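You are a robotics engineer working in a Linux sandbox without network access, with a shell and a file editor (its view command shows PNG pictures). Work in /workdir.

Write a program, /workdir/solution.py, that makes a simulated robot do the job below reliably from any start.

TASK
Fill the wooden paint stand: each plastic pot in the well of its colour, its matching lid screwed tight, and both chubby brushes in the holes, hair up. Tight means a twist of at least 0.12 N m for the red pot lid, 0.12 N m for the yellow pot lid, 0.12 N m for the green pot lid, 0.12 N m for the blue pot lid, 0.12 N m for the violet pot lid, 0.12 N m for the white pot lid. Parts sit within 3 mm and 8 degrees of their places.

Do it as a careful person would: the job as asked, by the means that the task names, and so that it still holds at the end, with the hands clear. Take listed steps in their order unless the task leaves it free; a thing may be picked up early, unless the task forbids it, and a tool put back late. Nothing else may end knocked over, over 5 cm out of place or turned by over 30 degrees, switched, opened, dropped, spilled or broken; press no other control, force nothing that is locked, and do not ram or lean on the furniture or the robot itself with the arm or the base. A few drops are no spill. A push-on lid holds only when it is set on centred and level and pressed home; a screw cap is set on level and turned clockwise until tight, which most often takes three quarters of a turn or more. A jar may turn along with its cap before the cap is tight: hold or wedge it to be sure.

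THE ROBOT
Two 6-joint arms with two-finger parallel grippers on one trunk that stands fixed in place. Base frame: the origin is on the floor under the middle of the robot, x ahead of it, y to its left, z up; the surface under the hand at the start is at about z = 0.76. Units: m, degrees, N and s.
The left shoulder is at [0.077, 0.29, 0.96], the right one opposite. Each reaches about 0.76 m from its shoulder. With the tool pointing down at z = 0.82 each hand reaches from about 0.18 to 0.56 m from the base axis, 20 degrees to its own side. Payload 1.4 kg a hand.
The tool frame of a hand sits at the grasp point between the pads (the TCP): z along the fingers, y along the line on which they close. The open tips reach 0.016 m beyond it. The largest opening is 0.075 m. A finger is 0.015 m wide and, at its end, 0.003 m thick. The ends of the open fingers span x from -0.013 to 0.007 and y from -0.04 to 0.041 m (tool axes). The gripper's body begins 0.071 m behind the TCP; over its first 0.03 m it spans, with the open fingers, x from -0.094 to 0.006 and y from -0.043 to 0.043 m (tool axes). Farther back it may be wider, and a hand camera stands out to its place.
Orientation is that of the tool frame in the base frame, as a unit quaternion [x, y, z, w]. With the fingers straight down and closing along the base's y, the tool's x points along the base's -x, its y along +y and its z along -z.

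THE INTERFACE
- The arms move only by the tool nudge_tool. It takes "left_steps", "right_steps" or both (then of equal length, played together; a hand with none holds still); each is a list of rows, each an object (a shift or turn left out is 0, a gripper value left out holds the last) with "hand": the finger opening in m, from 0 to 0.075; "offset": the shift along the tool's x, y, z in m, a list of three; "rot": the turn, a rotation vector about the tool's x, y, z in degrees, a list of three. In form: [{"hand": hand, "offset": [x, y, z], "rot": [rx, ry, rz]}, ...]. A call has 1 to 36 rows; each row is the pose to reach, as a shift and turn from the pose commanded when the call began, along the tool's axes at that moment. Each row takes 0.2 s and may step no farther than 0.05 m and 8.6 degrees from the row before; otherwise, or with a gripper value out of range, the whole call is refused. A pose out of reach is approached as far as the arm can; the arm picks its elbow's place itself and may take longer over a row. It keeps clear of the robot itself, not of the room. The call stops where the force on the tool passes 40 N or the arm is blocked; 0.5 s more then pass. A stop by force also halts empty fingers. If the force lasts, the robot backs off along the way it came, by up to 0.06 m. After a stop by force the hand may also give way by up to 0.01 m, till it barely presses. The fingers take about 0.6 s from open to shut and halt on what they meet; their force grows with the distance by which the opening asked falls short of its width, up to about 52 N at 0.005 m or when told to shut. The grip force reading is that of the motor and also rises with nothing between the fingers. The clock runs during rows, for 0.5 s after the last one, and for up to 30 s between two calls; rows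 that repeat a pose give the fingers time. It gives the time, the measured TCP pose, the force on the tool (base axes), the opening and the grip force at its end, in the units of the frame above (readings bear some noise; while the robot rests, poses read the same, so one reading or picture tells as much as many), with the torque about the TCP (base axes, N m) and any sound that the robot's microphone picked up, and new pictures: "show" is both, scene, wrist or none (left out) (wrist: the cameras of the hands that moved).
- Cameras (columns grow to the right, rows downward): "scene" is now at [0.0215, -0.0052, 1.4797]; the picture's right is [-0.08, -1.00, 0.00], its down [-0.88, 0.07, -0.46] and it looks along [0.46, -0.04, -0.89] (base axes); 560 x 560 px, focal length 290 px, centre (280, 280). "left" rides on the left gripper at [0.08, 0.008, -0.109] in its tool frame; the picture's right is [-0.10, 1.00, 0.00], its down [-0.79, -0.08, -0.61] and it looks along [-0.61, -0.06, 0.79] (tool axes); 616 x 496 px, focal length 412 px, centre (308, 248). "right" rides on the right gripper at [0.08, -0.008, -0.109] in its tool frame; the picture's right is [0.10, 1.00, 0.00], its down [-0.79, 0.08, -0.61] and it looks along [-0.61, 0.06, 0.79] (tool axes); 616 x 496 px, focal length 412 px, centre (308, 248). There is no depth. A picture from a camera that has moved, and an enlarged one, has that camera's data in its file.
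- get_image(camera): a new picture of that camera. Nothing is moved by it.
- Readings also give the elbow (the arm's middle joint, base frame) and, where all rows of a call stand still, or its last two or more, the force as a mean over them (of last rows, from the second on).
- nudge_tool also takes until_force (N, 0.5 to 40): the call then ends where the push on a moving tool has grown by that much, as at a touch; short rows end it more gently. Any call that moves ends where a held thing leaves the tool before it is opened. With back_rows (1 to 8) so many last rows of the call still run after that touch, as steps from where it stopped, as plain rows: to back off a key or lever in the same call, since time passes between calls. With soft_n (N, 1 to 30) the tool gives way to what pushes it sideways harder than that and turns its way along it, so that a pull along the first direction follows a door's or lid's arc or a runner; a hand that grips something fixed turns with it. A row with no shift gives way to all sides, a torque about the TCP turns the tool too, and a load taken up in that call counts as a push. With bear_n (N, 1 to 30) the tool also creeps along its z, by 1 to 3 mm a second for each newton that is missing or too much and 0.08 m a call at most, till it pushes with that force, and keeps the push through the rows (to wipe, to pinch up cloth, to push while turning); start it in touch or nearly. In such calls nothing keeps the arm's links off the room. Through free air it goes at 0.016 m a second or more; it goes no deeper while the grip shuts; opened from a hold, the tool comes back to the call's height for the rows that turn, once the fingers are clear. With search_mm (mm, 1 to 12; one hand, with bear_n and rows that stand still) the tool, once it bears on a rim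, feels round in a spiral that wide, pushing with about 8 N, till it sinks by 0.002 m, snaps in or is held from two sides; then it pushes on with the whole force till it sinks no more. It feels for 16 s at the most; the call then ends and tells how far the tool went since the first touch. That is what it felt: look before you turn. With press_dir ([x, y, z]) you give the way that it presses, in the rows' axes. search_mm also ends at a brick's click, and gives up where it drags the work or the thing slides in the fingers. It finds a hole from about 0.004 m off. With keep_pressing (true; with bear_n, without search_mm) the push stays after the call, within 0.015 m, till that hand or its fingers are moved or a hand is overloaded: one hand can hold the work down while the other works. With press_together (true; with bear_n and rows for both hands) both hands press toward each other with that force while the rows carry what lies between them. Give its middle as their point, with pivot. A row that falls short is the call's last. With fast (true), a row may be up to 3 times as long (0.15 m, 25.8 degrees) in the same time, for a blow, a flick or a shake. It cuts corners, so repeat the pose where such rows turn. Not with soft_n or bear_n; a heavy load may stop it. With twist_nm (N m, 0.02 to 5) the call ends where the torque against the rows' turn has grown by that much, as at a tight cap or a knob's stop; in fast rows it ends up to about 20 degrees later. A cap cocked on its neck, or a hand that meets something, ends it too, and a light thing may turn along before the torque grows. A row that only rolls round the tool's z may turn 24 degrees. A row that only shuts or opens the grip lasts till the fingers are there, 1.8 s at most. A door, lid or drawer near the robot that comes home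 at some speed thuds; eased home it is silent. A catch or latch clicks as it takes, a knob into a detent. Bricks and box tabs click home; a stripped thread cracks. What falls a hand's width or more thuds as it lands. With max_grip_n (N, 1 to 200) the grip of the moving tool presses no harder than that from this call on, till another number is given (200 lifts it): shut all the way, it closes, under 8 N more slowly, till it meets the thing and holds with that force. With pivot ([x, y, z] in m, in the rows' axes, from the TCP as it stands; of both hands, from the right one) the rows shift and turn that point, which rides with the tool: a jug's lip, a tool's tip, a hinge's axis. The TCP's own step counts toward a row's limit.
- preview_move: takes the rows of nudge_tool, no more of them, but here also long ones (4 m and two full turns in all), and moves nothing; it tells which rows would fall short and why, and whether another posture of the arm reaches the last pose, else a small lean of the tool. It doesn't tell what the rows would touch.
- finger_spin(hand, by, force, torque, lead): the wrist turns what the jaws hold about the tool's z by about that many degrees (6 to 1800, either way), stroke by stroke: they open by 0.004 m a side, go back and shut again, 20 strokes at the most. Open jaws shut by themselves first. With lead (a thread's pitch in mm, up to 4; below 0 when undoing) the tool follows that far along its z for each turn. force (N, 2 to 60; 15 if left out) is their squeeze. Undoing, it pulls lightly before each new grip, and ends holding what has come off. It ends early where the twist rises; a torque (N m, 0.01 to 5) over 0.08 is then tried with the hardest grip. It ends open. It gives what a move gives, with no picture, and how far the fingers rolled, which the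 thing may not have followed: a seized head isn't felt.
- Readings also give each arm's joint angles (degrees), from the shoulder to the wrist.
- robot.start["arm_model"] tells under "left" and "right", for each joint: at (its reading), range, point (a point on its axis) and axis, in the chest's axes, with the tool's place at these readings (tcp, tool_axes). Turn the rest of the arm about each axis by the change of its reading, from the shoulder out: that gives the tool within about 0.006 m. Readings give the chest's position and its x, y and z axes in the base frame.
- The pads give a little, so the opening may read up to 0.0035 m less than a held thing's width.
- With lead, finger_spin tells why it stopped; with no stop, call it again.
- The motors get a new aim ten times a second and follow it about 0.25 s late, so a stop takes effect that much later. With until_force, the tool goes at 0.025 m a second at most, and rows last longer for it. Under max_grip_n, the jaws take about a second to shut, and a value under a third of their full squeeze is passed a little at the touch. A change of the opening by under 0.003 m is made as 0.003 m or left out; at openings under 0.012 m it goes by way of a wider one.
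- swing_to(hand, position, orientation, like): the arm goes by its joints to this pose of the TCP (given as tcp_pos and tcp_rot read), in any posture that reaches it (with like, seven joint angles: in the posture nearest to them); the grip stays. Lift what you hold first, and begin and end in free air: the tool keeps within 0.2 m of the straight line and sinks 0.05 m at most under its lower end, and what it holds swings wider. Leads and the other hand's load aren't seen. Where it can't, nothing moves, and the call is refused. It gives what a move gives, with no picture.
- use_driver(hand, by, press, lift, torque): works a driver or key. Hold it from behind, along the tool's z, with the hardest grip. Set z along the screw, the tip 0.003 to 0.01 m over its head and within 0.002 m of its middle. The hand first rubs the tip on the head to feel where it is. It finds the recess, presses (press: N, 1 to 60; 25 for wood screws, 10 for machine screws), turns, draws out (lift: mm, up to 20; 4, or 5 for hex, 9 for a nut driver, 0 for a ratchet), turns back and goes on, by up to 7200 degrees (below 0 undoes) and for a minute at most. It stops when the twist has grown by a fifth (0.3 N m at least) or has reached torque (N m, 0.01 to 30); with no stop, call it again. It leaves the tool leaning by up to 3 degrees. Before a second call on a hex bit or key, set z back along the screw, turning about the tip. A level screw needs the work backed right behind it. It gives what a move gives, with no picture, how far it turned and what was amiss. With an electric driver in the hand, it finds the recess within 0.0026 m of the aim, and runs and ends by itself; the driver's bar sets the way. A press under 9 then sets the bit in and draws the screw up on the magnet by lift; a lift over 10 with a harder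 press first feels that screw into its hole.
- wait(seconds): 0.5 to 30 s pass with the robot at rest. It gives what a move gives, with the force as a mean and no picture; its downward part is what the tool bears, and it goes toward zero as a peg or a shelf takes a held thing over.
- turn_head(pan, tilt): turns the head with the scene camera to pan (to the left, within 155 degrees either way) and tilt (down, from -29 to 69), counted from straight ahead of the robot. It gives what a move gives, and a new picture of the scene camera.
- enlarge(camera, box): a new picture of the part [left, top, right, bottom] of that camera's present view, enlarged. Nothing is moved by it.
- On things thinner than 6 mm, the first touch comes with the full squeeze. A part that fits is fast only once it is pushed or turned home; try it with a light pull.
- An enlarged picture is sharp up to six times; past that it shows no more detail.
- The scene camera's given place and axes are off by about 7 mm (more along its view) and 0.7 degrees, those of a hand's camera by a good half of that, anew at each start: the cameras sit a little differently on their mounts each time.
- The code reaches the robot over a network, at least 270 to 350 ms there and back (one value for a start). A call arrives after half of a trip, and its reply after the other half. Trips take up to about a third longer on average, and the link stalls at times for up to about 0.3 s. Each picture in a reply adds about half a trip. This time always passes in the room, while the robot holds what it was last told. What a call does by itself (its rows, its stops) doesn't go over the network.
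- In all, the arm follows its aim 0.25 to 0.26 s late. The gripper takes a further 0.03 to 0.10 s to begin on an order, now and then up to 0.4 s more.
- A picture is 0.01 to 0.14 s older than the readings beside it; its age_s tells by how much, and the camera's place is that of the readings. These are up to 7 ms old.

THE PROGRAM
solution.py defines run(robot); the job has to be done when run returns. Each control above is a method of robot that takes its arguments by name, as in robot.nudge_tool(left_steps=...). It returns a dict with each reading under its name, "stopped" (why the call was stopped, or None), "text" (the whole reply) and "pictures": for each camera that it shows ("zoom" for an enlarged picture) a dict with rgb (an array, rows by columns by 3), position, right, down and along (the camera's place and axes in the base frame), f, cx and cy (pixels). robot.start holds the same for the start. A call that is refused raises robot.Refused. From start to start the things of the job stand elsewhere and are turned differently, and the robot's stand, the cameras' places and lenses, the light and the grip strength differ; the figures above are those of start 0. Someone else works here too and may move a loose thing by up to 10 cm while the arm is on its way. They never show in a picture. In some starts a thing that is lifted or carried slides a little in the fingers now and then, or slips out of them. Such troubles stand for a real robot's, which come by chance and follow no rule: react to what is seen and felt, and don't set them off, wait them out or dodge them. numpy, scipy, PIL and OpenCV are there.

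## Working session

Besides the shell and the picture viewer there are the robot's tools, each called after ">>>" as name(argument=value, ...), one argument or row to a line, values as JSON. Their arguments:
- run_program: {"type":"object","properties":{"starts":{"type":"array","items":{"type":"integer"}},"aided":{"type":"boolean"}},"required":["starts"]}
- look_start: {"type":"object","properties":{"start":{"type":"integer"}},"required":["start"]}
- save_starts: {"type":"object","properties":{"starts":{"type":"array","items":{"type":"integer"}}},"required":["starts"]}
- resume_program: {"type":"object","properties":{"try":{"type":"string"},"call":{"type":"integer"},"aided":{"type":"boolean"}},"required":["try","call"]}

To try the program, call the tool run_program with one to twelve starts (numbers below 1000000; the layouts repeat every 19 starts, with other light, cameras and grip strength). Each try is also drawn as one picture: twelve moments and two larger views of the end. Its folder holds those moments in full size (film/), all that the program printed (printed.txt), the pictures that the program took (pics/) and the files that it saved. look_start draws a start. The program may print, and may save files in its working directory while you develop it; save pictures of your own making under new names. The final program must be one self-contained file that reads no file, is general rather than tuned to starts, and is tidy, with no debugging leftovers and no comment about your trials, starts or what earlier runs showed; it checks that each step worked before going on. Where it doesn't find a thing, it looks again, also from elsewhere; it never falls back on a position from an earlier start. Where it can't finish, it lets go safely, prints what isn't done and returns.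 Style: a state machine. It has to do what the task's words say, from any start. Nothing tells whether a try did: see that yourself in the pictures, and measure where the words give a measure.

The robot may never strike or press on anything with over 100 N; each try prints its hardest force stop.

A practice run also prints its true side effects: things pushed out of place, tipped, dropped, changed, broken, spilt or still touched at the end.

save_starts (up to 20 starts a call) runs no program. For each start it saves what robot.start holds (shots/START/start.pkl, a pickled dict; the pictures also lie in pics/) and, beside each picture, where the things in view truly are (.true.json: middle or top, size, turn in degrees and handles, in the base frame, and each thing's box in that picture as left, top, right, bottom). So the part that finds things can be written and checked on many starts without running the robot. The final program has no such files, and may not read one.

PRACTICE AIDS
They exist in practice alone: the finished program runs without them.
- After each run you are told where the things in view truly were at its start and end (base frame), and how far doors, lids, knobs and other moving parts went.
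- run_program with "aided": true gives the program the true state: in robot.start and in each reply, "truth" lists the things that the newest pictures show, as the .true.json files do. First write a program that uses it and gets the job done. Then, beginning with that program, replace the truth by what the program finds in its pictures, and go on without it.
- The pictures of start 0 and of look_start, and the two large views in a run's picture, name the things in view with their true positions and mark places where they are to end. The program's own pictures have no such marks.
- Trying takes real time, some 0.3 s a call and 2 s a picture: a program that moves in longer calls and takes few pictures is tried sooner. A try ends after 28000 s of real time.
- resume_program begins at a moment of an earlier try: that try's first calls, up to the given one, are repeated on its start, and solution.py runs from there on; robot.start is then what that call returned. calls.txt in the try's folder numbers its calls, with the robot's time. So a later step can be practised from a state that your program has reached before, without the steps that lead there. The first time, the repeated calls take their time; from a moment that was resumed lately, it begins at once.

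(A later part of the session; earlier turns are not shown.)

```bash
cd /workdir; python3 -c "
import json
for s in range(19):
    T={}
    for c in ['scene','left','right']:
        for t in json.load(open(f'shots/{s}/pics/000_{c}.true.json'))['things']:
            T[(t['name'],tuple(t['centre']))]=t
    print('== start',s)
    for k,t in T.items(): print('  %-20s'%t['name'],t['centre'],t['size'],t['yaw'],t['tilt'],t['foot_top_z'],{a:b for a,b in t.items() if a not in ('name','centre','size','yaw','tilt','foot_top_z','box')})
"
```

```text
== start 0
  red paint pot        [0.444, 0.357, 0.787] [0.036, 0.036, 0.038] 78.0 0 [0.768, 0.806] {}
  yellow paint pot     [0.299, 0.411, 0.778] [0.036, 0.036, 0.038] -172.0 90 [0.753, 0.803] {}
  green paint pot      [0.281, 0.196, 0.783] [0.036, 0.036, 0.038] -61.0 20 [0.757, 0.809] {}
  blue paint pot       [0.451, 0.202, 0.787] [0.036, 0.036, 0.038] 30.0 0 [0.768, 0.806] {}
  violet paint pot     [0.378, 0.202, 0.787] [0.036, 0.036, 0.038] 129.0 0 [0.768, 0.806] {}
  white paint pot      [0.381, 0.393, 0.783] [0.036, 0.036, 0.038] 105.0 20 [0.758, 0.809] {}
  chubby paintbrush    [0.386, 0.127, 0.784] [0.012, 0.012, 0.156] -90.0 90 [0.777, 0.791] {}
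  chubby paintbrush    [0.383, -0.238, 0.784] [0.012, 0.012, 0.156] -89.0 90 [0.777, 0.791] {}
  red pot lid          [0.472, -0.318, 0.774] [0.037, 0.037, 0.012] -3.0 0 [0.768, 0.78] {}
  yellow pot lid       [0.413, -0.477, 0.774] [0.037, 0.037, 0.012] -79.0 0 [0.768, 0.78] {}
  green pot lid        [0.392, -0.396, 0.774] [0.037, 0.037, 0.012] -107.0 0 [0.768, 0.78] {}
  blue pot lid         [0.414, -0.3, 0.774] [0.037, 0.037, 0.012] -133.0 0 [0.768, 0.78] {}
  violet pot lid       [0.482, -0.417, 0.772] [0.037, 0.037, 0.012] 2.0 19 [0.76, 0.784] {}
  white pot lid        [0.295, -0.483, 0.771] [0.037, 0.037, 0.012] 77.0 18 [0.757, 0.785] {}
  paint pot board      [0.385, 0.24, 0.771] [0.28, 0.18, 0.022] -90.0 0 [0.76, 0.782] {}
  paint stand          [0.415, -0.05, 0.774] [0.25, 0.15, 0.029] -90.0 0 [0.76, 0.789] {}
== start 1
  red paint pot        [0.36, 0.275, 0.787] [0.036, 0.036, 0.038] 21.0 0 [0.768, 0.806] {}
  yellow paint pot     [0.338, 0.183, 0.783] [0.036, 0.036, 0.038] -33.0 18 [0.757, 0.809] {}
  green paint pot      [0.533, 0.249, 0.787] [0.036, 0.036, 0.038] 147.0 0 [0.768, 0.806] {}
  blue paint pot       [0.505, 0.116, 0.787] [0.036, 0.036, 0.038] 62.0 0 [0.768, 0.806] {}
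  violet paint pot     [0.462, 0.182, 0.787] [0.036, 0.036, 0.038] 8.0 0 [0.768, 0.806] {}
  white paint pot      [0.445, 0.273, 0.787] [0.036, 0.036, 0.038] -117.0 0 [0.768, 0.806] {}
  chubby paintbrush    [0.441, 0.07, 0.784] [0.012, 0.012, 0.156] -91.0 90 [0.777, 0.791] {}
  chubby paintbrush    [0.435, -0.289, 0.784] [0.012, 0.012, 0.156] -90.0 90 [0.777, 0.791] {}
  red pot lid          [0.413, -0.392, 0.774] [0.037, 0.037, 0.012] -15.0 0 [0.768, 0.78] {}
  yellow pot lid       [0.347, -0.545, 0.771] [0.037, 0.037, 0.012] 37.0 15 [0.759, 0.783] {}
  green pot lid        [0.333, -0.46, 0.771] [0.037, 0.037, 0.012] 138.0 16 [0.758, 0.784] {}
  blue pot lid         [0.499, -0.35, 0.774] [0.037, 0.037, 0.012] 95.0 0 [0.768, 0.78] {}
  violet pot lid       [0.338, -0.395, 0.772] [0.037, 0.037, 0.012] -104.0 20 [0.758, 0.785] {}
  white pot lid        [0.398, -0.485, 0.774] [0.037, 0.037, 0.012] -69.0 0 [0.768, 0.78] {}
  paint stand          [0.465, -0.1, 0.774] [0.25, 0.15, 0.029] -90.0 0 [0.76, 0.789] {}
  paint pot board      [0.443, 0.183, 0.771] [0.28, 0.18, 0.022] -91.0 0 [0.76, 0.782] {}
== start 2
  red paint pot        [0.461, 0.356, 0.787] [0.036, 0.036, 0.038] 59.0 0 [0.768, 0.806] {}
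  yellow paint pot     [0.359, 0.438, 0.787] [0.036, 0.036, 0.038] 10.0 0 [0.768, 0.806] {}
  green paint pot      [0.318, 0.256, 0.787] [0.036, 0.036, 0.038] -175.0 0 [0.768, 0.806] {}
  blue paint pot       [0.476, 0.289, 0.787] [0.036, 0.036, 0.038] 36.0 0 [0.768, 0.806] {}
  violet paint pot     [0.345, 0.381, 0.787] [0.036, 0.036, 0.038] -25.0 0 [0.768, 0.806] {}
  white paint pot      [0.473, 0.43, 0.787] [0.036, 0.036, 0.038] -160.0 0 [0.768, 0.806] {}
  chubby paintbrush    [0.397, 0.192, 0.784] [0.012, 0.012, 0.156] -94.0 90 [0.777, 0.791] {}
  chubby paintbrush    [0.407, -0.176, 0.784] [0.012, 0.012, 0.156] -93.0 90 [0.777, 0.791] {}
  red pot lid          [0.318, -0.223, 0.774] [0.037, 0.037, 0.012] 175.0 0 [0.768, 0.78] {}
  yellow pot lid       [0.475, -0.428, 0.772] [0.037, 0.037, 0.012] 179.0 19 [0.758, 0.786] {}
  green pot lid        [0.405, -0.241, 0.774] [0.037, 0.037, 0.012] -7.0 0 [0.768, 0.78] {}
  blue pot lid         [0.432, -0.318, 0.774] [0.037, 0.037, 0.012] 113.0 0 [0.768, 0.78] {}
  violet pot lid       [0.464, -0.257, 0.774] [0.037, 0.037, 0.012] 92.0 0 [0.768, 0.78] {}
  white pot lid        [0.34, -0.403, 0.774] [0.037, 0.037, 0.012] 37.0 0 [0.768, 0.78] {}
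  paint stand          [0.415, 0.0, 0.774] [0.25, 0.15, 0.029] -90.0 0 [0.76, 0.789] {}
  paint pot board      [0.405, 0.305, 0.771] [0.28, 0.18, 0.022] -94.0 0 [0.76, 0.782] {}
== start 3
  red paint pot        [0.49, 0.423, 0.783] [0.036, 0.036, 0.038] 170.0 19 [0.758, 0.808] {}
  yellow paint pot     [0.281, 0.308, 0.783] [0.036, 0.036, 0.038] 76.0 19 [0.758, 0.808] {}
  green paint pot      [0.303, 0.464, 0.787] [0.036, 0.036, 0.038] -165.0 0 [0.768, 0.806] {}
  blue paint pot       [0.441, 0.285, 0.787] [0.036, 0.036, 0.038] 115.0 0 [0.768, 0.806] {}
  violet paint pot     [0.395, 0.361, 0.787] [0.036, 0.036, 0.038] 4.0 0 [0.768, 0.806] {}
  white paint pot      [0.484, 0.503, 0.783] [0.036, 0.036, 0.038] -86.0 18 [0.757, 0.809] {}
  chubby paintbrush    [0.385, 0.237, 0.784] [0.012, 0.012, 0.156] -90.0 90 [0.777, 0.791] {}
  chubby paintbrush    [0.379, -0.13, 0.784] [0.012, 0.012, 0.156] -87.0 90 [0.777, 0.791] {}
  red pot lid          [0.357, -0.264, 0.774] [0.037, 0.037, 0.012] -80.0 0 [0.768, 0.78] {}
  yellow pot lid       [0.411, -0.204, 0.774] [0.037, 0.037, 0.012] 110.0 0 [0.768, 0.78] {}
  green pot lid        [0.428, -0.267, 0.774] [0.037, 0.037, 0.012] -87.0 0 [0.768, 0.78] {}
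  blue pot lid         [0.288, -0.258, 0.772] [0.037, 0.037, 0.012] 32.0 20 [0.758, 0.786] {}
  violet pot lid       [0.479, -0.179, 0.772] [0.037, 0.037, 0.012] 168.0 19 [0.759, 0.785] {}
  white pot lid        [0.368, -0.325, 0.774] [0.037, 0.037, 0.012] -164.0 0 [0.768, 0.78] {}
  paint pot board      [0.385, 0.35, 0.771] [0.28, 0.18, 0.022] -90.0 0 [0.76, 0.782] {}
  paint stand          [0.415, 0.05, 0.774] [0.25, 0.15, 0.029] -90.0 0 [0.76, 0.789] {}
== start 4
  red paint pot        [0.355, 0.428, 0.778] [0.036, 0.036, 0.038] 88.0 90 [0.753, 0.803] {}
  yellow paint pot     [0.447, 0.48, 0.787] [0.036, 0.036, 0.038] -113.0 0 [0.768, 0.806] {}
  green paint pot      [0.488, 0.306, 0.787] [0.036, 0.036, 0.038] 171.0 0 [0.768, 0.806] {}
  blue paint pot       [0.554, 0.311, 0.787] [0.036, 0.036, 0.038] -4.0 0 [0.768, 0.806] {}
  violet paint pot     [0.509, 0.484, 0.787] [0.036, 0.036, 0.038] 169.0 0 [0.768, 0.806] {}
  white paint pot      [0.393, 0.332, 0.787] [0.036, 0.036, 0.038] -170.0 0 [0.768, 0.806] {}
  chubby paintbrush    [0.462, 0.261, 0.784] [0.012, 0.012, 0.156] -97.0 90 [0.777, 0.791] {}
  chubby paintbrush    [0.485, -0.138, 0.784] [0.012, 0.012, 0.156] -93.0 90 [0.777, 0.791] {}
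  red pot lid          [0.394, -0.219, 0.774] [0.037, 0.037, 0.012] -176.0 0 [0.768, 0.78] {}
  yellow pot lid       [0.572, -0.391, 0.77] [0.037, 0.037, 0.012] 62.0 14 [0.76, 0.781] {}
  green pot lid        [0.385, -0.386, 0.771] [0.037, 0.037, 0.012] 81.0 16 [0.758, 0.784] {}
  blue pot lid         [0.46, -0.324, 0.774] [0.037, 0.037, 0.012] -169.0 0 [0.768, 0.78] {}
  violet pot lid       [0.476, -0.182, 0.774] [0.037, 0.037, 0.012] -93.0 0 [0.768, 0.78] {}
  white pot lid        [0.579, -0.269, 0.771] [0.037, 0.037, 0.012] 169.0 16 [0.759, 0.783] {}
  paint pot board      [0.476, 0.374, 0.771] [0.28, 0.18, 0.022] -97.0 0 [0.76, 0.782] {}
  paint stand          [0.515, 0.05, 0.774] [0.25, 0.15, 0.029] -90.0 0 [0.76, 0.789] {}
== start 5
  red paint pot        [0.235, 0.271, 0.783] [0.036, 0.036, 0.038] 1.0 18 [0.759, 0.807] {}
  yellow paint pot     [0.241, 0.205, 0.783] [0.036, 0.036, 0.038] -2.0 20 [0.759, 0.808] {}
  green paint pot      [0.383, 0.16, 0.787] [0.036, 0.036, 0.038] 30.0 0 [0.768, 0.806] {}
  blue paint pot       [0.259, 0.337, 0.787] [0.036, 0.036, 0.038] 16.0 0 [0.768, 0.806] {}
  violet paint pot     [0.322, 0.28, 0.787] [0.036, 0.036, 0.038] -18.0 0 [0.768, 0.806] {}
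  white paint pot      [0.441, 0.341, 0.783] [0.036, 0.036, 0.038] -172.0 20 [0.759, 0.808] {}
  chubby paintbrush    [0.35, 0.105, 0.784] [0.012, 0.012, 0.156] -87.0 90 [0.777, 0.791] {}
  chubby paintbrush    [0.298, -0.289, 0.784] [0.012, 0.012, 0.156] -84.0 90 [0.777, 0.791] {}
  red pot lid          [0.235, -0.38, 0.774] [0.037, 0.037, 0.012] -11.0 0 [0.768, 0.78] {}
  yellow pot lid       [0.34, -0.527, 0.774] [0.037, 0.037, 0.012] 129.0 0 [0.768, 0.78] {}
  green pot lid        [0.375, -0.409, 0.774] [0.037, 0.037, 0.012] 1.0 0 [0.768, 0.78] {}
  blue pot lid         [0.271, -0.431, 0.774] [0.037, 0.037, 0.012] -84.0 0 [0.768, 0.78] {}
  violet pot lid       [0.299, -0.349, 0.774] [0.037, 0.037, 0.012] -75.0 0 [0.768, 0.78] {}
  white pot lid        [0.235, -0.491, 0.774] [0.037, 0.037, 0.012] -89.0 0 [0.768, 0.78] {}
  paint stand          [0.365, -0.1, 0.774] [0.25, 0.15, 0.029] -90.0 0 [0.76, 0.789] {}
  paint pot board      [0.344, 0.218, 0.771] [0.28, 0.18, 0.022] -87.0 0 [0.76, 0.782] {}
== start 6
  red paint pot        [0.579, 0.264, 0.787] [0.036, 0.036, 0.038] -115.0 0 [0.768, 0.806] {}
  yellow paint pot     [0.639, 0.386, 0.783] [0.036, 0.036, 0.038] -98.0 18 [0.757, 0.809] {}
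  green paint pot      [0.468, 0.186, 0.787] [0.036, 0.036, 0.038] 127.0 0 [0.768, 0.806] {}
  blue paint pot       [0.58, 0.19, 0.787] [0.036, 0.036, 0.038] -88.0 0 [0.768, 0.806] {}
  violet paint pot     [0.477, 0.272, 0.787] [0.036, 0.036, 0.038] 28.0 0 [0.768, 0.806] {}
  white paint pot      [0.471, 0.334, 0.787] [0.036, 0.036, 0.038] 176.0 0 [0.768, 0.806] {}
  chubby paintbrush    [0.538, 0.123, 0.784] [0.012, 0.012, 0.156] -90.0 90 [0.777, 0.791] {}
  chubby paintbrush    [0.496, -0.234, 0.784] [0.012, 0.012, 0.156] -85.0 90 [0.777, 0.791] {}
  red pot lid          [0.449, -0.325, 0.774] [0.037, 0.037, 0.012] -72.0 0 [0.768, 0.78] {}
  yellow pot lid       [0.502, -0.432, 0.774] [0.037, 0.037, 0.012] -66.0 0 [0.768, 0.78] {}
  green pot lid        [0.525, -0.323, 0.774] [0.037, 0.037, 0.012] 159.0 0 [0.768, 0.78] {}
  blue pot lid         [0.601, -0.286, 0.771] [0.037, 0.037, 0.012] -40.0 18 [0.757, 0.785] {}
  violet pot lid       [0.435, -0.487, 0.772] [0.037, 0.037, 0.012] 81.0 19 [0.758, 0.785] {}
  white pot lid        [0.611, -0.406, 0.772] [0.037, 0.037, 0.012] 65.0 19 [0.758, 0.785] {}
  lid board            [0.506, -0.345, 0.771] [0.28, 0.18, 0.022] -85.0 0 [0.76, 0.782] {}
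  paint pot board      [0.538, 0.236, 0.771] [0.28, 0.18, 0.022] -90.0 0 [0.76, 0.782] {}
== start 7
  red paint pot        [0.396, 0.214, 0.787] [0.036, 0.036, 0.038] -42.0 0 [0.768, 0.806] {}
  yellow paint pot     [0.273, 0.276, 0.779] [0.036, 0.036, 0.038] 129.0 0 [0.76, 0.798] {}
  green paint pot      [0.33, 0.214, 0.787] [0.036, 0.036, 0.038] 12.0 0 [0.768, 0.806] {}
  blue paint pot       [0.369, 0.4, 0.783] [0.036, 0.036, 0.038] -24.0 18 [0.757, 0.809] {}
  violet paint pot     [0.299, 0.352, 0.783] [0.036, 0.036, 0.038] 40.0 18 [0.757, 0.809] {}
  white paint pot      [0.367, 0.338, 0.787] [0.036, 0.036, 0.038] -8.0 0 [0.768, 0.806] {}
  chubby paintbrush    [0.413, 0.134, 0.784] [0.012, 0.012, 0.156] -88.0 90 [0.777, 0.791] {}
  chubby paintbrush    [0.385, -0.239, 0.784] [0.012, 0.012, 0.156] -90.0 90 [0.777, 0.791] {}
  red pot lid          [0.286, -0.386, 0.771] [0.037, 0.037, 0.012] -121.0 18 [0.758, 0.785] {}
  yellow pot lid       [0.407, -0.495, 0.773] [0.037, 0.037, 0.012] -21.0 22 [0.758, 0.787] {}
  blue pot lid         [0.36, -0.311, 0.774] [0.037, 0.037, 0.012] -150.0 0 [0.768, 0.78] {}
  violet pot lid       [0.427, -0.304, 0.774] [0.037, 0.037, 0.012] -90.0 0 [0.768, 0.78] {}
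  white pot lid        [0.287, -0.47, 0.772] [0.037, 0.037, 0.012] 52.0 19 [0.757, 0.786] {}
  paint stand          [0.415, -0.05, 0.774] [0.25, 0.15, 0.029] -90.0 0 [0.76, 0.789] {}
  paint pot board      [0.409, 0.247, 0.771] [0.28, 0.18, 0.022] -88.0 0 [0.76, 0.782] {}
  lid board            [0.385, -0.35, 0.771] [0.28, 0.18, 0.022] -90.0 0 [0.76, 0.782] {}
== start 8
  yellow paint pot     [0.448, 0.28, 0.787] [0.036, 0.036, 0.038] 71.0 0 [0.768, 0.806] {}
  green paint pot      [0.383, 0.314, 0.787] [0.036, 0.036, 0.038] 67.0 0 [0.768, 0.806] {}
  blue paint pot       [0.296, 0.208, 0.783] [0.036, 0.036, 0.038] 78.0 20 [0.758, 0.809] {}
  violet paint pot     [0.321, 0.339, 0.787] [0.036, 0.036, 0.038] -113.0 0 [0.768, 0.806] {}
  white paint pot      [0.476, 0.388, 0.787] [0.036, 0.036, 0.038] 38.0 0 [0.768, 0.806] {}
  chubby paintbrush    [0.404, 0.134, 0.784] [0.012, 0.012, 0.156] -87.0 90 [0.777, 0.791] {}
  chubby paintbrush    [0.371, -0.247, 0.784] [0.012, 0.012, 0.156] -81.0 90 [0.777, 0.791] {}
  red pot lid          [0.313, -0.317, 0.774] [0.037, 0.037, 0.012] -54.0 0 [0.768, 0.78] {}
  yellow pot lid       [0.47, -0.452, 0.774] [0.037, 0.037, 0.012] 36.0 0 [0.768, 0.78] {}
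  green pot lid        [0.472, -0.274, 0.772] [0.037, 0.037, 0.012] -76.0 22 [0.759, 0.785] {}
  blue pot lid         [0.449, -0.364, 0.774] [0.037, 0.037, 0.012] -84.0 0 [0.768, 0.78] {}
  violet pot lid       [0.375, -0.397, 0.774] [0.037, 0.037, 0.012] -11.0 0 [0.768, 0.78] {}
  white pot lid        [0.311, -0.489, 0.772] [0.037, 0.037, 0.012] -97.0 21 [0.758, 0.786] {}
  paint stand          [0.415, -0.05, 0.774] [0.25, 0.15, 0.029] -90.0 0 [0.76, 0.789] {}
  lid board            [0.388, -0.357, 0.771] [0.28, 0.18, 0.022] -81.0 0 [0.76, 0.782] {}
  paint pot board      [0.397, 0.247, 0.771] [0.28, 0.18, 0.022] -87.0 0 [0.76, 0.782] {}
== start 9
  red paint pot        [0.487, 0.305, 0.787] [0.036, 0.036, 0.038] 167.0 0 [0.768, 0.806] {}
  yellow paint pot     [0.337, 0.406, 0.783] [0.036, 0.036, 0.038] 170.0 20 [0.758, 0.809] {}
  green paint pot      [0.361, 0.191, 0.787] [0.036, 0.036, 0.038] 32.0 0 [0.768, 0.806] {}
  blue paint pot       [0.46, 0.228, 0.787] [0.036, 0.036, 0.038] 84.0 0 [0.768, 0.806] {}
  violet paint pot     [0.355, 0.291, 0.787] [0.036, 0.036, 0.038] 167.0 0 [0.768, 0.806] {}
  white paint pot      [0.481, 0.393, 0.787] [0.036, 0.036, 0.038] -98.0 0 [0.768, 0.806] {}
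  chubby paintbrush    [0.435, 0.147, 0.784] [0.012, 0.012, 0.156] -85.0 90 [0.777, 0.791] {}
  chubby paintbrush    [0.459, -0.266, 0.784] [0.012, 0.012, 0.156] -97.0 90 [0.777, 0.791] {}
  red pot lid          [0.339, -0.429, 0.771] [0.037, 0.037, 0.012] 95.0 18 [0.759, 0.784] {}
  yellow pot lid       [0.483, -0.391, 0.774] [0.037, 0.037, 0.012] 11.0 0 [0.768, 0.78] {}
  green pot lid        [0.537, -0.425, 0.772] [0.037, 0.037, 0.012] 83.0 20 [0.76, 0.784] {}
  blue pot lid         [0.429, -0.337, 0.774] [0.037, 0.037, 0.012] -11.0 0 [0.768, 0.78] {}
  violet pot lid       [0.351, -0.339, 0.771] [0.037, 0.037, 0.012] 96.0 19 [0.759, 0.784] {}
  white pot lid        [0.53, -0.494, 0.771] [0.037, 0.037, 0.012] -39.0 18 [0.758, 0.785] {}
  lid board            [0.445, -0.376, 0.771] [0.28, 0.18, 0.022] -97.0 0 [0.76, 0.782] {}
  paint pot board      [0.425, 0.26, 0.771] [0.28, 0.18, 0.022] -85.0 0 [0.76, 0.782] {}
== start 10
  red paint pot        [0.553, 0.326, 0.778] [0.036, 0.036, 0.038] -86.0 90 [0.756, 0.799] {}
  yellow paint pot     [0.348, 0.341, 0.787] [0.036, 0.036, 0.038] -112.0 0 [0.768, 0.806] {}
  green paint pot      [0.393, 0.421, 0.787] [0.036, 0.036, 0.038] 129.0 0 [0.768, 0.806] {}
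  blue paint pot       [0.465, 0.332, 0.787] [0.036, 0.036, 0.038] -55.0 0 [0.768, 0.806] {}
  violet paint pot     [0.492, 0.266, 0.787] [0.036, 0.036, 0.038] -6.0 0 [0.768, 0.806] {}
  white paint pot      [0.455, 0.447, 0.783] [0.036, 0.036, 0.038] -110.0 19 [0.758, 0.808] {}
  chubby paintbrush    [0.428, 0.18, 0.784] [0.012, 0.012, 0.156] -91.0 90 [0.777, 0.791] {}
  chubby paintbrush    [0.43, -0.183, 0.784] [0.012, 0.012, 0.156] -82.0 90 [0.777, 0.791] {}
  red pot lid          [0.349, -0.239, 0.774] [0.037, 0.037, 0.012] 65.0 0 [0.768, 0.78] {}
  yellow pot lid       [0.528, -0.393, 0.774] [0.037, 0.037, 0.012] 40.0 0 [0.768, 0.78] {}
  green pot lid        [0.49, -0.315, 0.774] [0.037, 0.037, 0.012] -82.0 0 [0.768, 0.78] {}
  blue pot lid         [0.374, -0.327, 0.774] [0.037, 0.037, 0.012] -91.0 0 [0.768, 0.78] {}
  violet pot lid       [0.496, -0.259, 0.774] [0.037, 0.037, 0.012] -162.0 0 [0.768, 0.78] {}
  white pot lid        [0.364, -0.395, 0.773] [0.037, 0.037, 0.012] 48.0 25 [0.757, 0.789] {}
  paint stand          [0.465, 0.0, 0.774] [0.25, 0.15, 0.029] -90.0 0 [0.76, 0.789] {}
  lid board            [0.445, -0.293, 0.771] [0.28, 0.18, 0.022] -82.0 0 [0.76, 0.782] {}
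== start 11
  red paint pot        [0.43, 0.5, 0.787] [0.036, 0.036, 0.038] 111.0 0 [0.768, 0.806] {}
  yellow paint pot     [0.333, 0.472, 0.787] [0.036, 0.036, 0.038] 168.0 0 [0.768, 0.806] {}
  green paint pot      [0.251, 0.334, 0.787] [0.036, 0.036, 0.038] -138.0 0 [0.768, 0.806] {}
  blue paint pot       [0.354, 0.328, 0.787] [0.036, 0.036, 0.038] -69.0 0 [0.768, 0.806] {}
  violet paint pot     [0.27, 0.484, 0.787] [0.036, 0.036, 0.038] -163.0 0 [0.768, 0.806] {}
  white paint pot      [0.277, 0.398, 0.787] [0.036, 0.036, 0.038] -73.0 0 [0.768, 0.806] {}
  chubby paintbrush    [0.333, 0.259, 0.784] [0.012, 0.012, 0.156] -95.0 90 [0.777, 0.791] {}
  chubby paintbrush    [0.316, -0.163, 0.784] [0.012, 0.012, 0.156] -85.0 90 [0.777, 0.791] {}
  red pot lid          [0.297, -0.29, 0.774] [0.037, 0.037, 0.012] -108.0 0 [0.768, 0.78] {}
  yellow pot lid       [0.413, -0.396, 0.774] [0.037, 0.037, 0.012] -67.0 0 [0.768, 0.78] {}
  green pot lid        [0.326, -0.365, 0.774] [0.037, 0.037, 0.012] -3.0 0 [0.768, 0.78] {}
  blue pot lid         [0.349, -0.217, 0.774] [0.037, 0.037, 0.012] 108.0 0 [0.768, 0.78] {}
  violet pot lid       [0.414, -0.214, 0.773] [0.037, 0.037, 0.012] -17.0 26 [0.758, 0.789] {}
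  white pot lid        [0.241, -0.386, 0.773] [0.037, 0.037, 0.012] -3.0 23 [0.759, 0.786] {}
  paint stand          [0.365, 0.05, 0.774] [0.25, 0.15, 0.029] -90.0 0 [0.76, 0.789] {}
  paint pot board      [0.343, 0.372, 0.771] [0.28, 0.18, 0.022] -95.0 0 [0.76, 0.782] {}
== start 12
  red paint pot        [0.361, 0.485, 0.787] [0.036, 0.036, 0.038] -75.0 0 [0.768, 0.806] {}
  yellow paint pot     [0.346, 0.311, 0.787] [0.036, 0.036, 0.038] -25.0 0 [0.768, 0.806] {}
  green paint pot      [0.411, 0.292, 0.787] [0.036, 0.036, 0.038] 95.0 0 [0.768, 0.806] {}
  violet paint pot     [0.33, 0.406, 0.783] [0.036, 0.036, 0.038] -19.0 18 [0.758, 0.808] {}
  white paint pot      [0.51, 0.424, 0.787] [0.036, 0.036, 0.038] 50.0 0 [0.768, 0.806] {}
  chubby paintbrush    [0.435, 0.237, 0.784] [0.012, 0.012, 0.156] -90.0 90 [0.777, 0.791] {}
  chubby paintbrush    [0.428, -0.137, 0.784] [0.012, 0.012, 0.156] -91.0 90 [0.777, 0.791] {}
  red pot lid          [0.527, -0.186, 0.771] [0.037, 0.037, 0.012] -14.0 18 [0.759, 0.784] {}
  yellow pot lid       [0.333, -0.234, 0.773] [0.037, 0.037, 0.012] 61.0 26 [0.757, 0.79] {}
  green pot lid        [0.453, -0.32, 0.774] [0.037, 0.037, 0.012] -135.0 0 [0.768, 0.78] {}
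  blue pot lid         [0.37, -0.392, 0.772] [0.037, 0.037, 0.012] -170.0 23 [0.759, 0.786] {}
  violet pot lid       [0.426, -0.202, 0.774] [0.037, 0.037, 0.012] 149.0 0 [0.768, 0.78] {}
  white pot lid        [0.357, -0.328, 0.774] [0.037, 0.037, 0.012] 85.0 0 [0.768, 0.78] {}
  lid board            [0.426, -0.248, 0.771] [0.28, 0.18, 0.022] -91.0 0 [0.76, 0.782] {}
  paint stand          [0.465, 0.05, 0.774] [0.25, 0.15, 0.029] -90.0 0 [0.76, 0.789] {}
  paint pot board      [0.435, 0.35, 0.771] [0.28, 0.18, 0.022] -90.0 0 [0.76, 0.782] {}
== start 13
  red paint pot        [0.496, 0.281, 0.787] [0.036, 0.036, 0.038] 68.0 0 [0.768, 0.806] {}
  yellow paint pot     [0.379, 0.307, 0.787] [0.036, 0.036, 0.038] -141.0 0 [0.768, 0.806] {}
  green paint pot      [0.455, 0.149, 0.787] [0.036, 0.036, 0.038] 150.0 0 [0.768, 0.806] {}
  blue paint pot       [0.517, 0.15, 0.787] [0.036, 0.036, 0.038] 52.0 0 [0.768, 0.806] {}
  violet paint pot     [0.376, 0.233, 0.787] [0.036, 0.036, 0.038] -103.0 0 [0.768, 0.806] {}
  white paint pot      [0.373, 0.177, 0.787] [0.036, 0.036, 0.038] 104.0 0 [0.768, 0.806] {}
  chubby paintbrush    [0.443, 0.096, 0.784] [0.012, 0.012, 0.156] -90.0 90 [0.777, 0.791] {}
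  chubby paintbrush    [0.425, -0.282, 0.784] [0.012, 0.012, 0.156] -87.0 90 [0.777, 0.791] {}
  red pot lid          [0.363, -0.346, 0.774] [0.037, 0.037, 0.012] 172.0 0 [0.768, 0.78] {}
  yellow pot lid       [0.452, -0.512, 0.774] [0.037, 0.037, 0.012] 118.0 0 [0.768, 0.78] {}
  green pot lid        [0.336, -0.486, 0.771] [0.037, 0.037, 0.012] 145.0 17 [0.758, 0.784] {}
  blue pot lid         [0.472, -0.426, 0.774] [0.037, 0.037, 0.012] -7.0 0 [0.768, 0.78] {}
  white pot lid        [0.413, -0.443, 0.774] [0.037, 0.037, 0.012] 82.0 0 [0.768, 0.78] {}
  paint stand          [0.465, -0.1, 0.774] [0.25, 0.15, 0.029] -90.0 0 [0.76, 0.789] {}
  lid board            [0.432, -0.393, 0.771] [0.28, 0.18, 0.022] -87.0 0 [0.76, 0.782] {}
  paint pot board      [0.443, 0.209, 0.771] [0.28, 0.18, 0.022] -90.0 0 [0.76, 0.782] {}
== start 14
  red paint pot        [0.392, 0.192, 0.787] [0.036, 0.036, 0.038] -98.0 0 [0.768, 0.806] {}
  yellow paint pot     [0.339, 0.375, 0.787] [0.036, 0.036, 0.038] -11.0 0 [0.768, 0.806] {}
  green paint pot      [0.336, 0.212, 0.787] [0.036, 0.036, 0.038] -107.0 0 [0.768, 0.806] {}
  blue paint pot       [0.449, 0.188, 0.787] [0.036, 0.036, 0.038] -152.0 0 [0.768, 0.806] {}
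  violet paint pot     [0.311, 0.297, 0.787] [0.036, 0.036, 0.038] -25.0 0 [0.768, 0.806] {}
  white paint pot      [0.473, 0.354, 0.787] [0.036, 0.036, 0.038] -159.0 0 [0.768, 0.806] {}
  chubby paintbrush    [0.366, 0.139, 0.784] [0.012, 0.012, 0.156] -100.0 90 [0.777, 0.791] {}
  chubby paintbrush    [0.379, -0.238, 0.784] [0.012, 0.012, 0.156] -86.0 90 [0.777, 0.791] {}
  red pot lid          [0.341, -0.305, 0.774] [0.037, 0.037, 0.012] -86.0 0 [0.768, 0.78] {}
  yellow pot lid       [0.409, -0.439, 0.774] [0.037, 0.037, 0.012] -173.0 0 [0.768, 0.78] {}
  green pot lid        [0.461, -0.299, 0.774] [0.037, 0.037, 0.012] 102.0 0 [0.768, 0.78] {}
  blue pot lid         [0.346, -0.379, 0.774] [0.037, 0.037, 0.012] -86.0 0 [0.768, 0.78] {}
  violet pot lid       [0.479, -0.483, 0.771] [0.037, 0.037, 0.012] 134.0 17 [0.76, 0.783] {}
  white pot lid        [0.326, -0.484, 0.774] [0.037, 0.037, 0.012] 37.0 0 [0.768, 0.78] {}
  paint stand          [0.415, -0.05, 0.774] [0.25, 0.15, 0.029] -90.0 0 [0.76, 0.789] {}
  lid board            [0.386, -0.349, 0.771] [0.28, 0.18, 0.022] -86.0 0 [0.76, 0.782] {}
== start 15
  red paint pot        [0.506, 0.349, 0.778] [0.036, 0.036, 0.038] -94.0 90 [0.756, 0.799] {}
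  yellow paint pot     [0.309, 0.389, 0.787] [0.036, 0.036, 0.038] -21.0 0 [0.768, 0.806] {}
  green paint pot      [0.3, 0.192, 0.787] [0.036, 0.036, 0.038] 53.0 0 [0.768, 0.806] {}
  blue paint pot       [0.318, 0.266, 0.787] [0.036, 0.036, 0.038] -29.0 0 [0.768, 0.806] {}
  violet paint pot     [0.393, 0.286, 0.787] [0.036, 0.036, 0.038] 160.0 0 [0.768, 0.806] {}
  white paint pot      [0.41, 0.402, 0.784] [0.036, 0.036, 0.038] -133.0 22 [0.757, 0.811] {}
  chubby paintbrush    [0.385, 0.137, 0.784] [0.012, 0.012, 0.156] -90.0 90 [0.777, 0.791] {}
  chubby paintbrush    [0.39, -0.229, 0.784] [0.012, 0.012, 0.156] -87.0 90 [0.777, 0.791] {}
  red pot lid          [0.358, -0.314, 0.774] [0.037, 0.037, 0.012] 9.0 0 [0.768, 0.78] {}
  yellow pot lid       [0.472, -0.444, 0.774] [0.037, 0.037, 0.012] 174.0 0 [0.768, 0.78] {}
  green pot lid        [0.471, -0.379, 0.774] [0.037, 0.037, 0.012] 106.0 0 [0.768, 0.78] {}
  blue pot lid         [0.315, -0.384, 0.774] [0.037, 0.037, 0.012] 156.0 0 [0.768, 0.78] {}
  violet pot lid       [0.297, -0.284, 0.772] [0.037, 0.037, 0.012] 109.0 21 [0.758, 0.786] {}
  white pot lid        [0.363, -0.466, 0.774] [0.037, 0.037, 0.012] 86.0 0 [0.768, 0.78] {}
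  paint stand          [0.415, -0.05, 0.774] [0.25, 0.15, 0.029] -90.0 0 [0.76, 0.789] {}
  paint pot board      [0.385, 0.25, 0.771] [0.28, 0.18, 0.022] -90.0 0 [0.76, 0.782] {}
== start 16
  red paint pot        [0.359, 0.461, 0.783] [0.036, 0.036, 0.038] -101.0 20 [0.758, 0.808] {}
  yellow paint pot     [0.409, 0.54, 0.783] [0.036, 0.036, 0.038] -72.0 20 [0.758, 0.809] {}
  green paint pot      [0.502, 0.398, 0.787] [0.036, 0.036, 0.038] -147.0 0 [0.768, 0.806] {}
  blue paint pot       [0.533, 0.338, 0.787] [0.036, 0.036, 0.038] -166.0 0 [0.768, 0.806] {}
  violet paint pot     [0.342, 0.384, 0.778] [0.036, 0.036, 0.038] -96.0 90 [0.756, 0.799] {}
  white paint pot      [0.474, 0.524, 0.787] [0.036, 0.036, 0.038] -175.0 0 [0.768, 0.806] {}
  chubby paintbrush    [0.462, 0.273, 0.784] [0.012, 0.012, 0.156] -90.0 90 [0.777, 0.791] {}
  chubby paintbrush    [0.44, -0.128, 0.784] [0.012, 0.012, 0.156] -90.0 90 [0.777, 0.791] {}
  red pot lid          [0.387, -0.184, 0.774] [0.037, 0.037, 0.012] -128.0 0 [0.768, 0.78] {}
  yellow pot lid       [0.532, -0.33, 0.773] [0.037, 0.037, 0.012] 49.0 27 [0.756, 0.79] {}
  green pot lid        [0.386, -0.248, 0.774] [0.037, 0.037, 0.012] -95.0 0 [0.768, 0.78] {}
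  blue pot lid         [0.339, -0.343, 0.771] [0.037, 0.037, 0.012] -56.0 17 [0.758, 0.784] {}
  violet pot lid       [0.493, -0.259, 0.774] [0.037, 0.037, 0.012] -141.0 0 [0.768, 0.78] {}
  white pot lid        [0.359, -0.086, 0.771] [0.037, 0.037, 0.012] 92.0 15 [0.759, 0.782] {}
  lid board            [0.44, -0.239, 0.771] [0.28, 0.18, 0.022] -90.0 0 [0.76, 0.782] {}
  paint pot board      [0.463, 0.386, 0.771] [0.28, 0.18, 0.022] -90.0 0 [0.76, 0.782] {}
== start 17
  red paint pot        [0.45, 0.269, 0.787] [0.036, 0.036, 0.038] -104.0 0 [0.768, 0.806] {}
  yellow paint pot     [0.35, 0.405, 0.787] [0.036, 0.036, 0.038] -43.0 0 [0.768, 0.806] {}
  green paint pot      [0.356, 0.266, 0.787] [0.036, 0.036, 0.038] -86.0 0 [0.768, 0.806] {}
  blue paint pot       [0.433, 0.447, 0.787] [0.036, 0.036, 0.038] -113.0 0 [0.768, 0.806] {}
  violet paint pot     [0.281, 0.315, 0.783] [0.036, 0.036, 0.038] -23.0 17 [0.757, 0.809] {}
  white paint pot      [0.35, 0.341, 0.787] [0.036, 0.036, 0.038] 49.0 0 [0.768, 0.806] {}
  chubby paintbrush    [0.41, 0.209, 0.784] [0.012, 0.012, 0.156] -79.0 90 [0.777, 0.791] {}
  chubby paintbrush    [0.384, -0.192, 0.784] [0.012, 0.012, 0.156] -90.0 90 [0.777, 0.791] {}
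  red pot lid          [0.342, -0.257, 0.774] [0.037, 0.037, 0.012] -90.0 0 [0.768, 0.78] {}
  yellow pot lid       [0.297, -0.437, 0.771] [0.037, 0.037, 0.012] -157.0 19 [0.758, 0.785] {}
  green pot lid        [0.482, -0.27, 0.772] [0.037, 0.037, 0.012] 60.0 19 [0.758, 0.786] {}
  blue pot lid         [0.342, -0.331, 0.774] [0.037, 0.037, 0.012] -90.0 0 [0.768, 0.78] {}
  violet pot lid       [0.404, -0.243, 0.774] [0.037, 0.037, 0.012] -137.0 0 [0.768, 0.78] {}
  white pot lid        [0.41, -0.328, 0.774] [0.037, 0.037, 0.012] 31.0 0 [0.768, 0.78] {}
  paint stand          [0.415, 0.0, 0.774] [0.25, 0.15, 0.029] -90.0 0 [0.76, 0.789] {}
  paint pot board      [0.388, 0.32, 0.771] [0.28, 0.18, 0.022] -79.0 0 [0.76, 0.782] {}
== start 18
  red paint pot        [0.587, 0.187, 0.779] [0.036, 0.036, 0.038] 91.0 0 [0.76, 0.798] {}
  yellow paint pot     [0.421, 0.398, 0.784] [0.036, 0.036, 0.038] -72.0 22 [0.757, 0.81] {}
  green paint pot      [0.436, 0.225, 0.787] [0.036, 0.036, 0.038] -67.0 0 [0.768, 0.806] {}
  blue paint pot       [0.557, 0.27, 0.787] [0.036, 0.036, 0.038] -127.0 0 [0.768, 0.806] {}
  violet paint pot     [0.426, 0.316, 0.787] [0.036, 0.036, 0.038] 91.0 0 [0.768, 0.806] {}
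  white paint pot      [0.531, 0.396, 0.783] [0.036, 0.036, 0.038] -68.0 19 [0.758, 0.809] {}
  chubby paintbrush    [0.462, 0.131, 0.784] [0.012, 0.012, 0.156] -92.0 90 [0.777, 0.791] {}
  chubby paintbrush    [0.46, -0.225, 0.784] [0.012, 0.012, 0.156] -92.0 90 [0.777, 0.791] {}
  red pot lid          [0.479, -0.359, 0.774] [0.037, 0.037, 0.012] -145.0 0 [0.768, 0.78] {}
  yellow pot lid       [0.472, -0.435, 0.774] [0.037, 0.037, 0.012] -37.0 0 [0.768, 0.78] {}
  green pot lid        [0.554, -0.435, 0.771] [0.037, 0.037, 0.012] -117.0 17 [0.758, 0.784] {}
  blue pot lid         [0.553, -0.343, 0.772] [0.037, 0.037, 0.012] -14.0 20 [0.759, 0.785] {}
  violet pot lid       [0.386, -0.419, 0.774] [0.037, 0.037, 0.012] 160.0 0 [0.768, 0.78] {}
  white pot lid        [0.392, -0.481, 0.772] [0.037, 0.037, 0.012] 169.0 20 [0.759, 0.785] {}
  paint stand          [0.515, -0.05, 0.774] [0.25, 0.15, 0.029] -90.0 0 [0.76, 0.789] {}
  paint pot board      [0.467, 0.244, 0.771] [0.28, 0.18, 0.022] -92.0 0 [0.76, 0.782] {}
```

View /workdir/runs/002_start1/pics/000_scene.png

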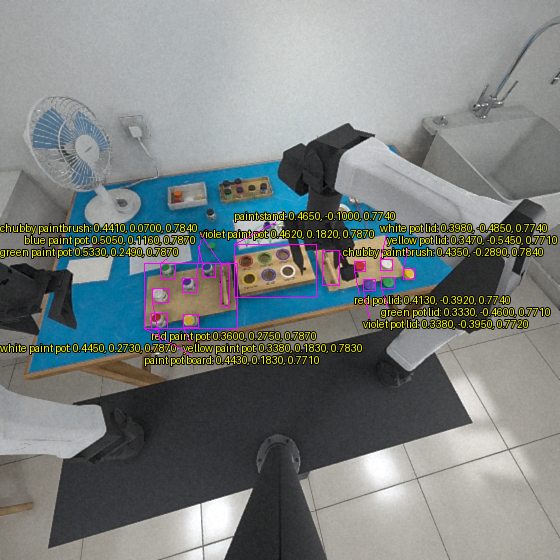

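```bash
cd /workdir; mkdir -p v; python3 -c "
import pickle,cv2,numpy as np
ims=[]
for s in range(19):
    d=pickle.load(open(f'shots/{s}/start.pkl','rb'))
    ims.append(d['pictures']['scene']['rgb'][:,:,::-1])
    print(s,d['left_tcp_pos'],d['right_tcp_pos'],d['head pan, tilt'],d['pictures']['scene']['position'],d['pictures']['scene']['f'],d['pictures']['left']['f'],d['pictures']['right']['f'], d['chest position'])
cv2.imwrite('v/a.png',np.vstack([np.hstack(ims[0:3]),np.hstack(ims[3:6])]))
cv2.imwrite('v/b.png',np.vstack([np.hstack(ims[6:9]),np.hstack(ims[9:12])]))
L=[]
for s in [0,4,10,16]:
    d=pickle.load(open(f'shots/{s}/start.pkl','rb'))
    L.append(np.vstack([d['pictures'][c]['rgb'][:,:,::-1] for c in ['left','right']]))
cv2.imwrite('v/c.png',np.hstack(L[:3]))
"
```

```text
0 [0.3079, 0.1281, 0.9859] [0.2934, -0.1608, 0.9856] [-4.4, 62.3] [ 0.0215 -0.0052  1.4797] 289.8 411.9 411.9 [-0.0001, 0.0001, 0.9599]
1 [0.2944, 0.4128, 0.9845] [0.2864, -0.1705, 1.0321] [-13.8, 59.4] [ 0.0235 -0.0171  1.4833] 246.6 411.9 411.9 [-0.0001, -0.0001, 0.9598]
2 [0.294, 0.1531, 0.9891] [0.2613, -0.0797, 1.0243] [2.3, 61.2] [0.0232 0.0029 1.4811] 216.8 411.9 411.9 [0.0, -0.0001, 0.9602]
3 [0.3042, 0.2496, 0.9855] [0.2704, -0.0324, 0.9857] [9.1, 62.3] [0.0209 0.0107 1.4797] 273.1 411.9 411.9 [0.0, 0.0002, 0.9601]
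4 [0.323, 0.2278, 0.9854] [0.285, -0.4281, 1.0027] [5.8, 64.1] [0.0191 0.0067 1.4777] 233.5 411.9 411.9 [0.0001, -0.0, 0.96]
5 [0.2598, 0.088, 1.0095] [0.2928, -0.1588, 1.0305] [-8.3, 66.7] [ 0.0152 -0.009   1.4748] 259.3 411.9 411.9 [-0.0002, 0.0, 0.96]
6 [0.2815, 0.4394, 0.9846] [0.2425, -0.4894, 0.9853] [-11.4, 47.0] [ 0.0375 -0.0169  1.5003] 216.2 411.9 411.9 [-0.0001, -0.0002, 0.9601]
7 [0.3108, 0.1206, 0.9861] [0.2989, -0.1502, 0.986] [-5.3, 63.9] [ 0.0193 -0.0061  1.4779] 269.5 411.9 411.9 [-0.0002, -0.0001, 0.9602]
8 [0.2642, 0.0676, 0.987] [0.2379, -0.4946, 0.9846] [-6.9, 59.8] [ 0.0245 -0.0086  1.4828] 285.4 411.9 411.9 [-0.0001, 0.0001, 0.96]
9 [0.2674, 0.454, 1.0078] [0.2554, -0.4712, 0.9842] [0.5, 59.7] [2.5200e-02 6.0000e-04 1.4829e+00] 247.9 411.9 411.9 [0.0001, 0.0, 0.9601]
10 [0.2538, 0.4766, 0.9861] [0.3153, -0.11, 0.9862] [3.3, 58.9] [0.026  0.0042 1.4838] 252.3 411.9 411.9 [-0.0002, 0.0002, 0.9599]
11 [0.3076, 0.2463, 1.0312] [0.2669, -0.0601, 0.9852] [7.4, 65.7] [0.0167 0.0081 1.4759] 264.5 411.9 411.9 [-0.0, -0.0001, 0.9601]
12 [0.2762, 0.1856, 1.0287] [0.296, -0.4064, 0.983] [4.0, 58.0] [0.0271 0.005  1.4851] 251.4 411.9 411.9 [-0.0001, -0.0001, 0.96]
13 [0.2827, 0.4313, 0.9854] [0.2894, -0.1676, 0.986] [-12.5, 50.4] [ 0.0339 -0.0178  1.4954] 223.8 411.9 411.9 [0.0, 0.0002, 0.9599]
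14 [0.2672, 0.0451, 0.986] [0.2892, -0.1674, 0.9858] [-6.4, 54.5] [ 0.0309 -0.0086  1.4897] 223.5 411.9 411.9 [-0.0002, -0.0001, 0.9599]
15 [0.3082, 0.1296, 0.9858] [0.3165, -0.1045, 0.985] [-1.1, 59.7] [ 2.5200e-02 -1.4000e-03  1.4829e+00] 253.7 411.9 411.9 [0.0001, -0.0001, 0.9599]
16 [0.225, 0.5016, 0.9859] [0.2916, -0.4201, 0.9839] [9.6, 66.4] [0.0153 0.0103 1.4751] 232.1 411.9 411.9 [-0.0, -0.0, 0.9599]
17 [0.2937, 0.157, 0.9862] [0.2652, -0.0696, 0.9857] [-0.8, 62.9] [ 2.090e-02 -9.000e-04  1.479e+00] 272.3 411.9 411.9 [0.0001, 0.0001, 0.96]
18 [0.2793, 0.4428, 0.9845] [0.2955, -0.1542, 1.0208] [-3.9, 57.2] [ 0.0281 -0.0051  1.4861] 216.9 411.9 411.9 [-0.0001, 0.0, 0.9599]
```

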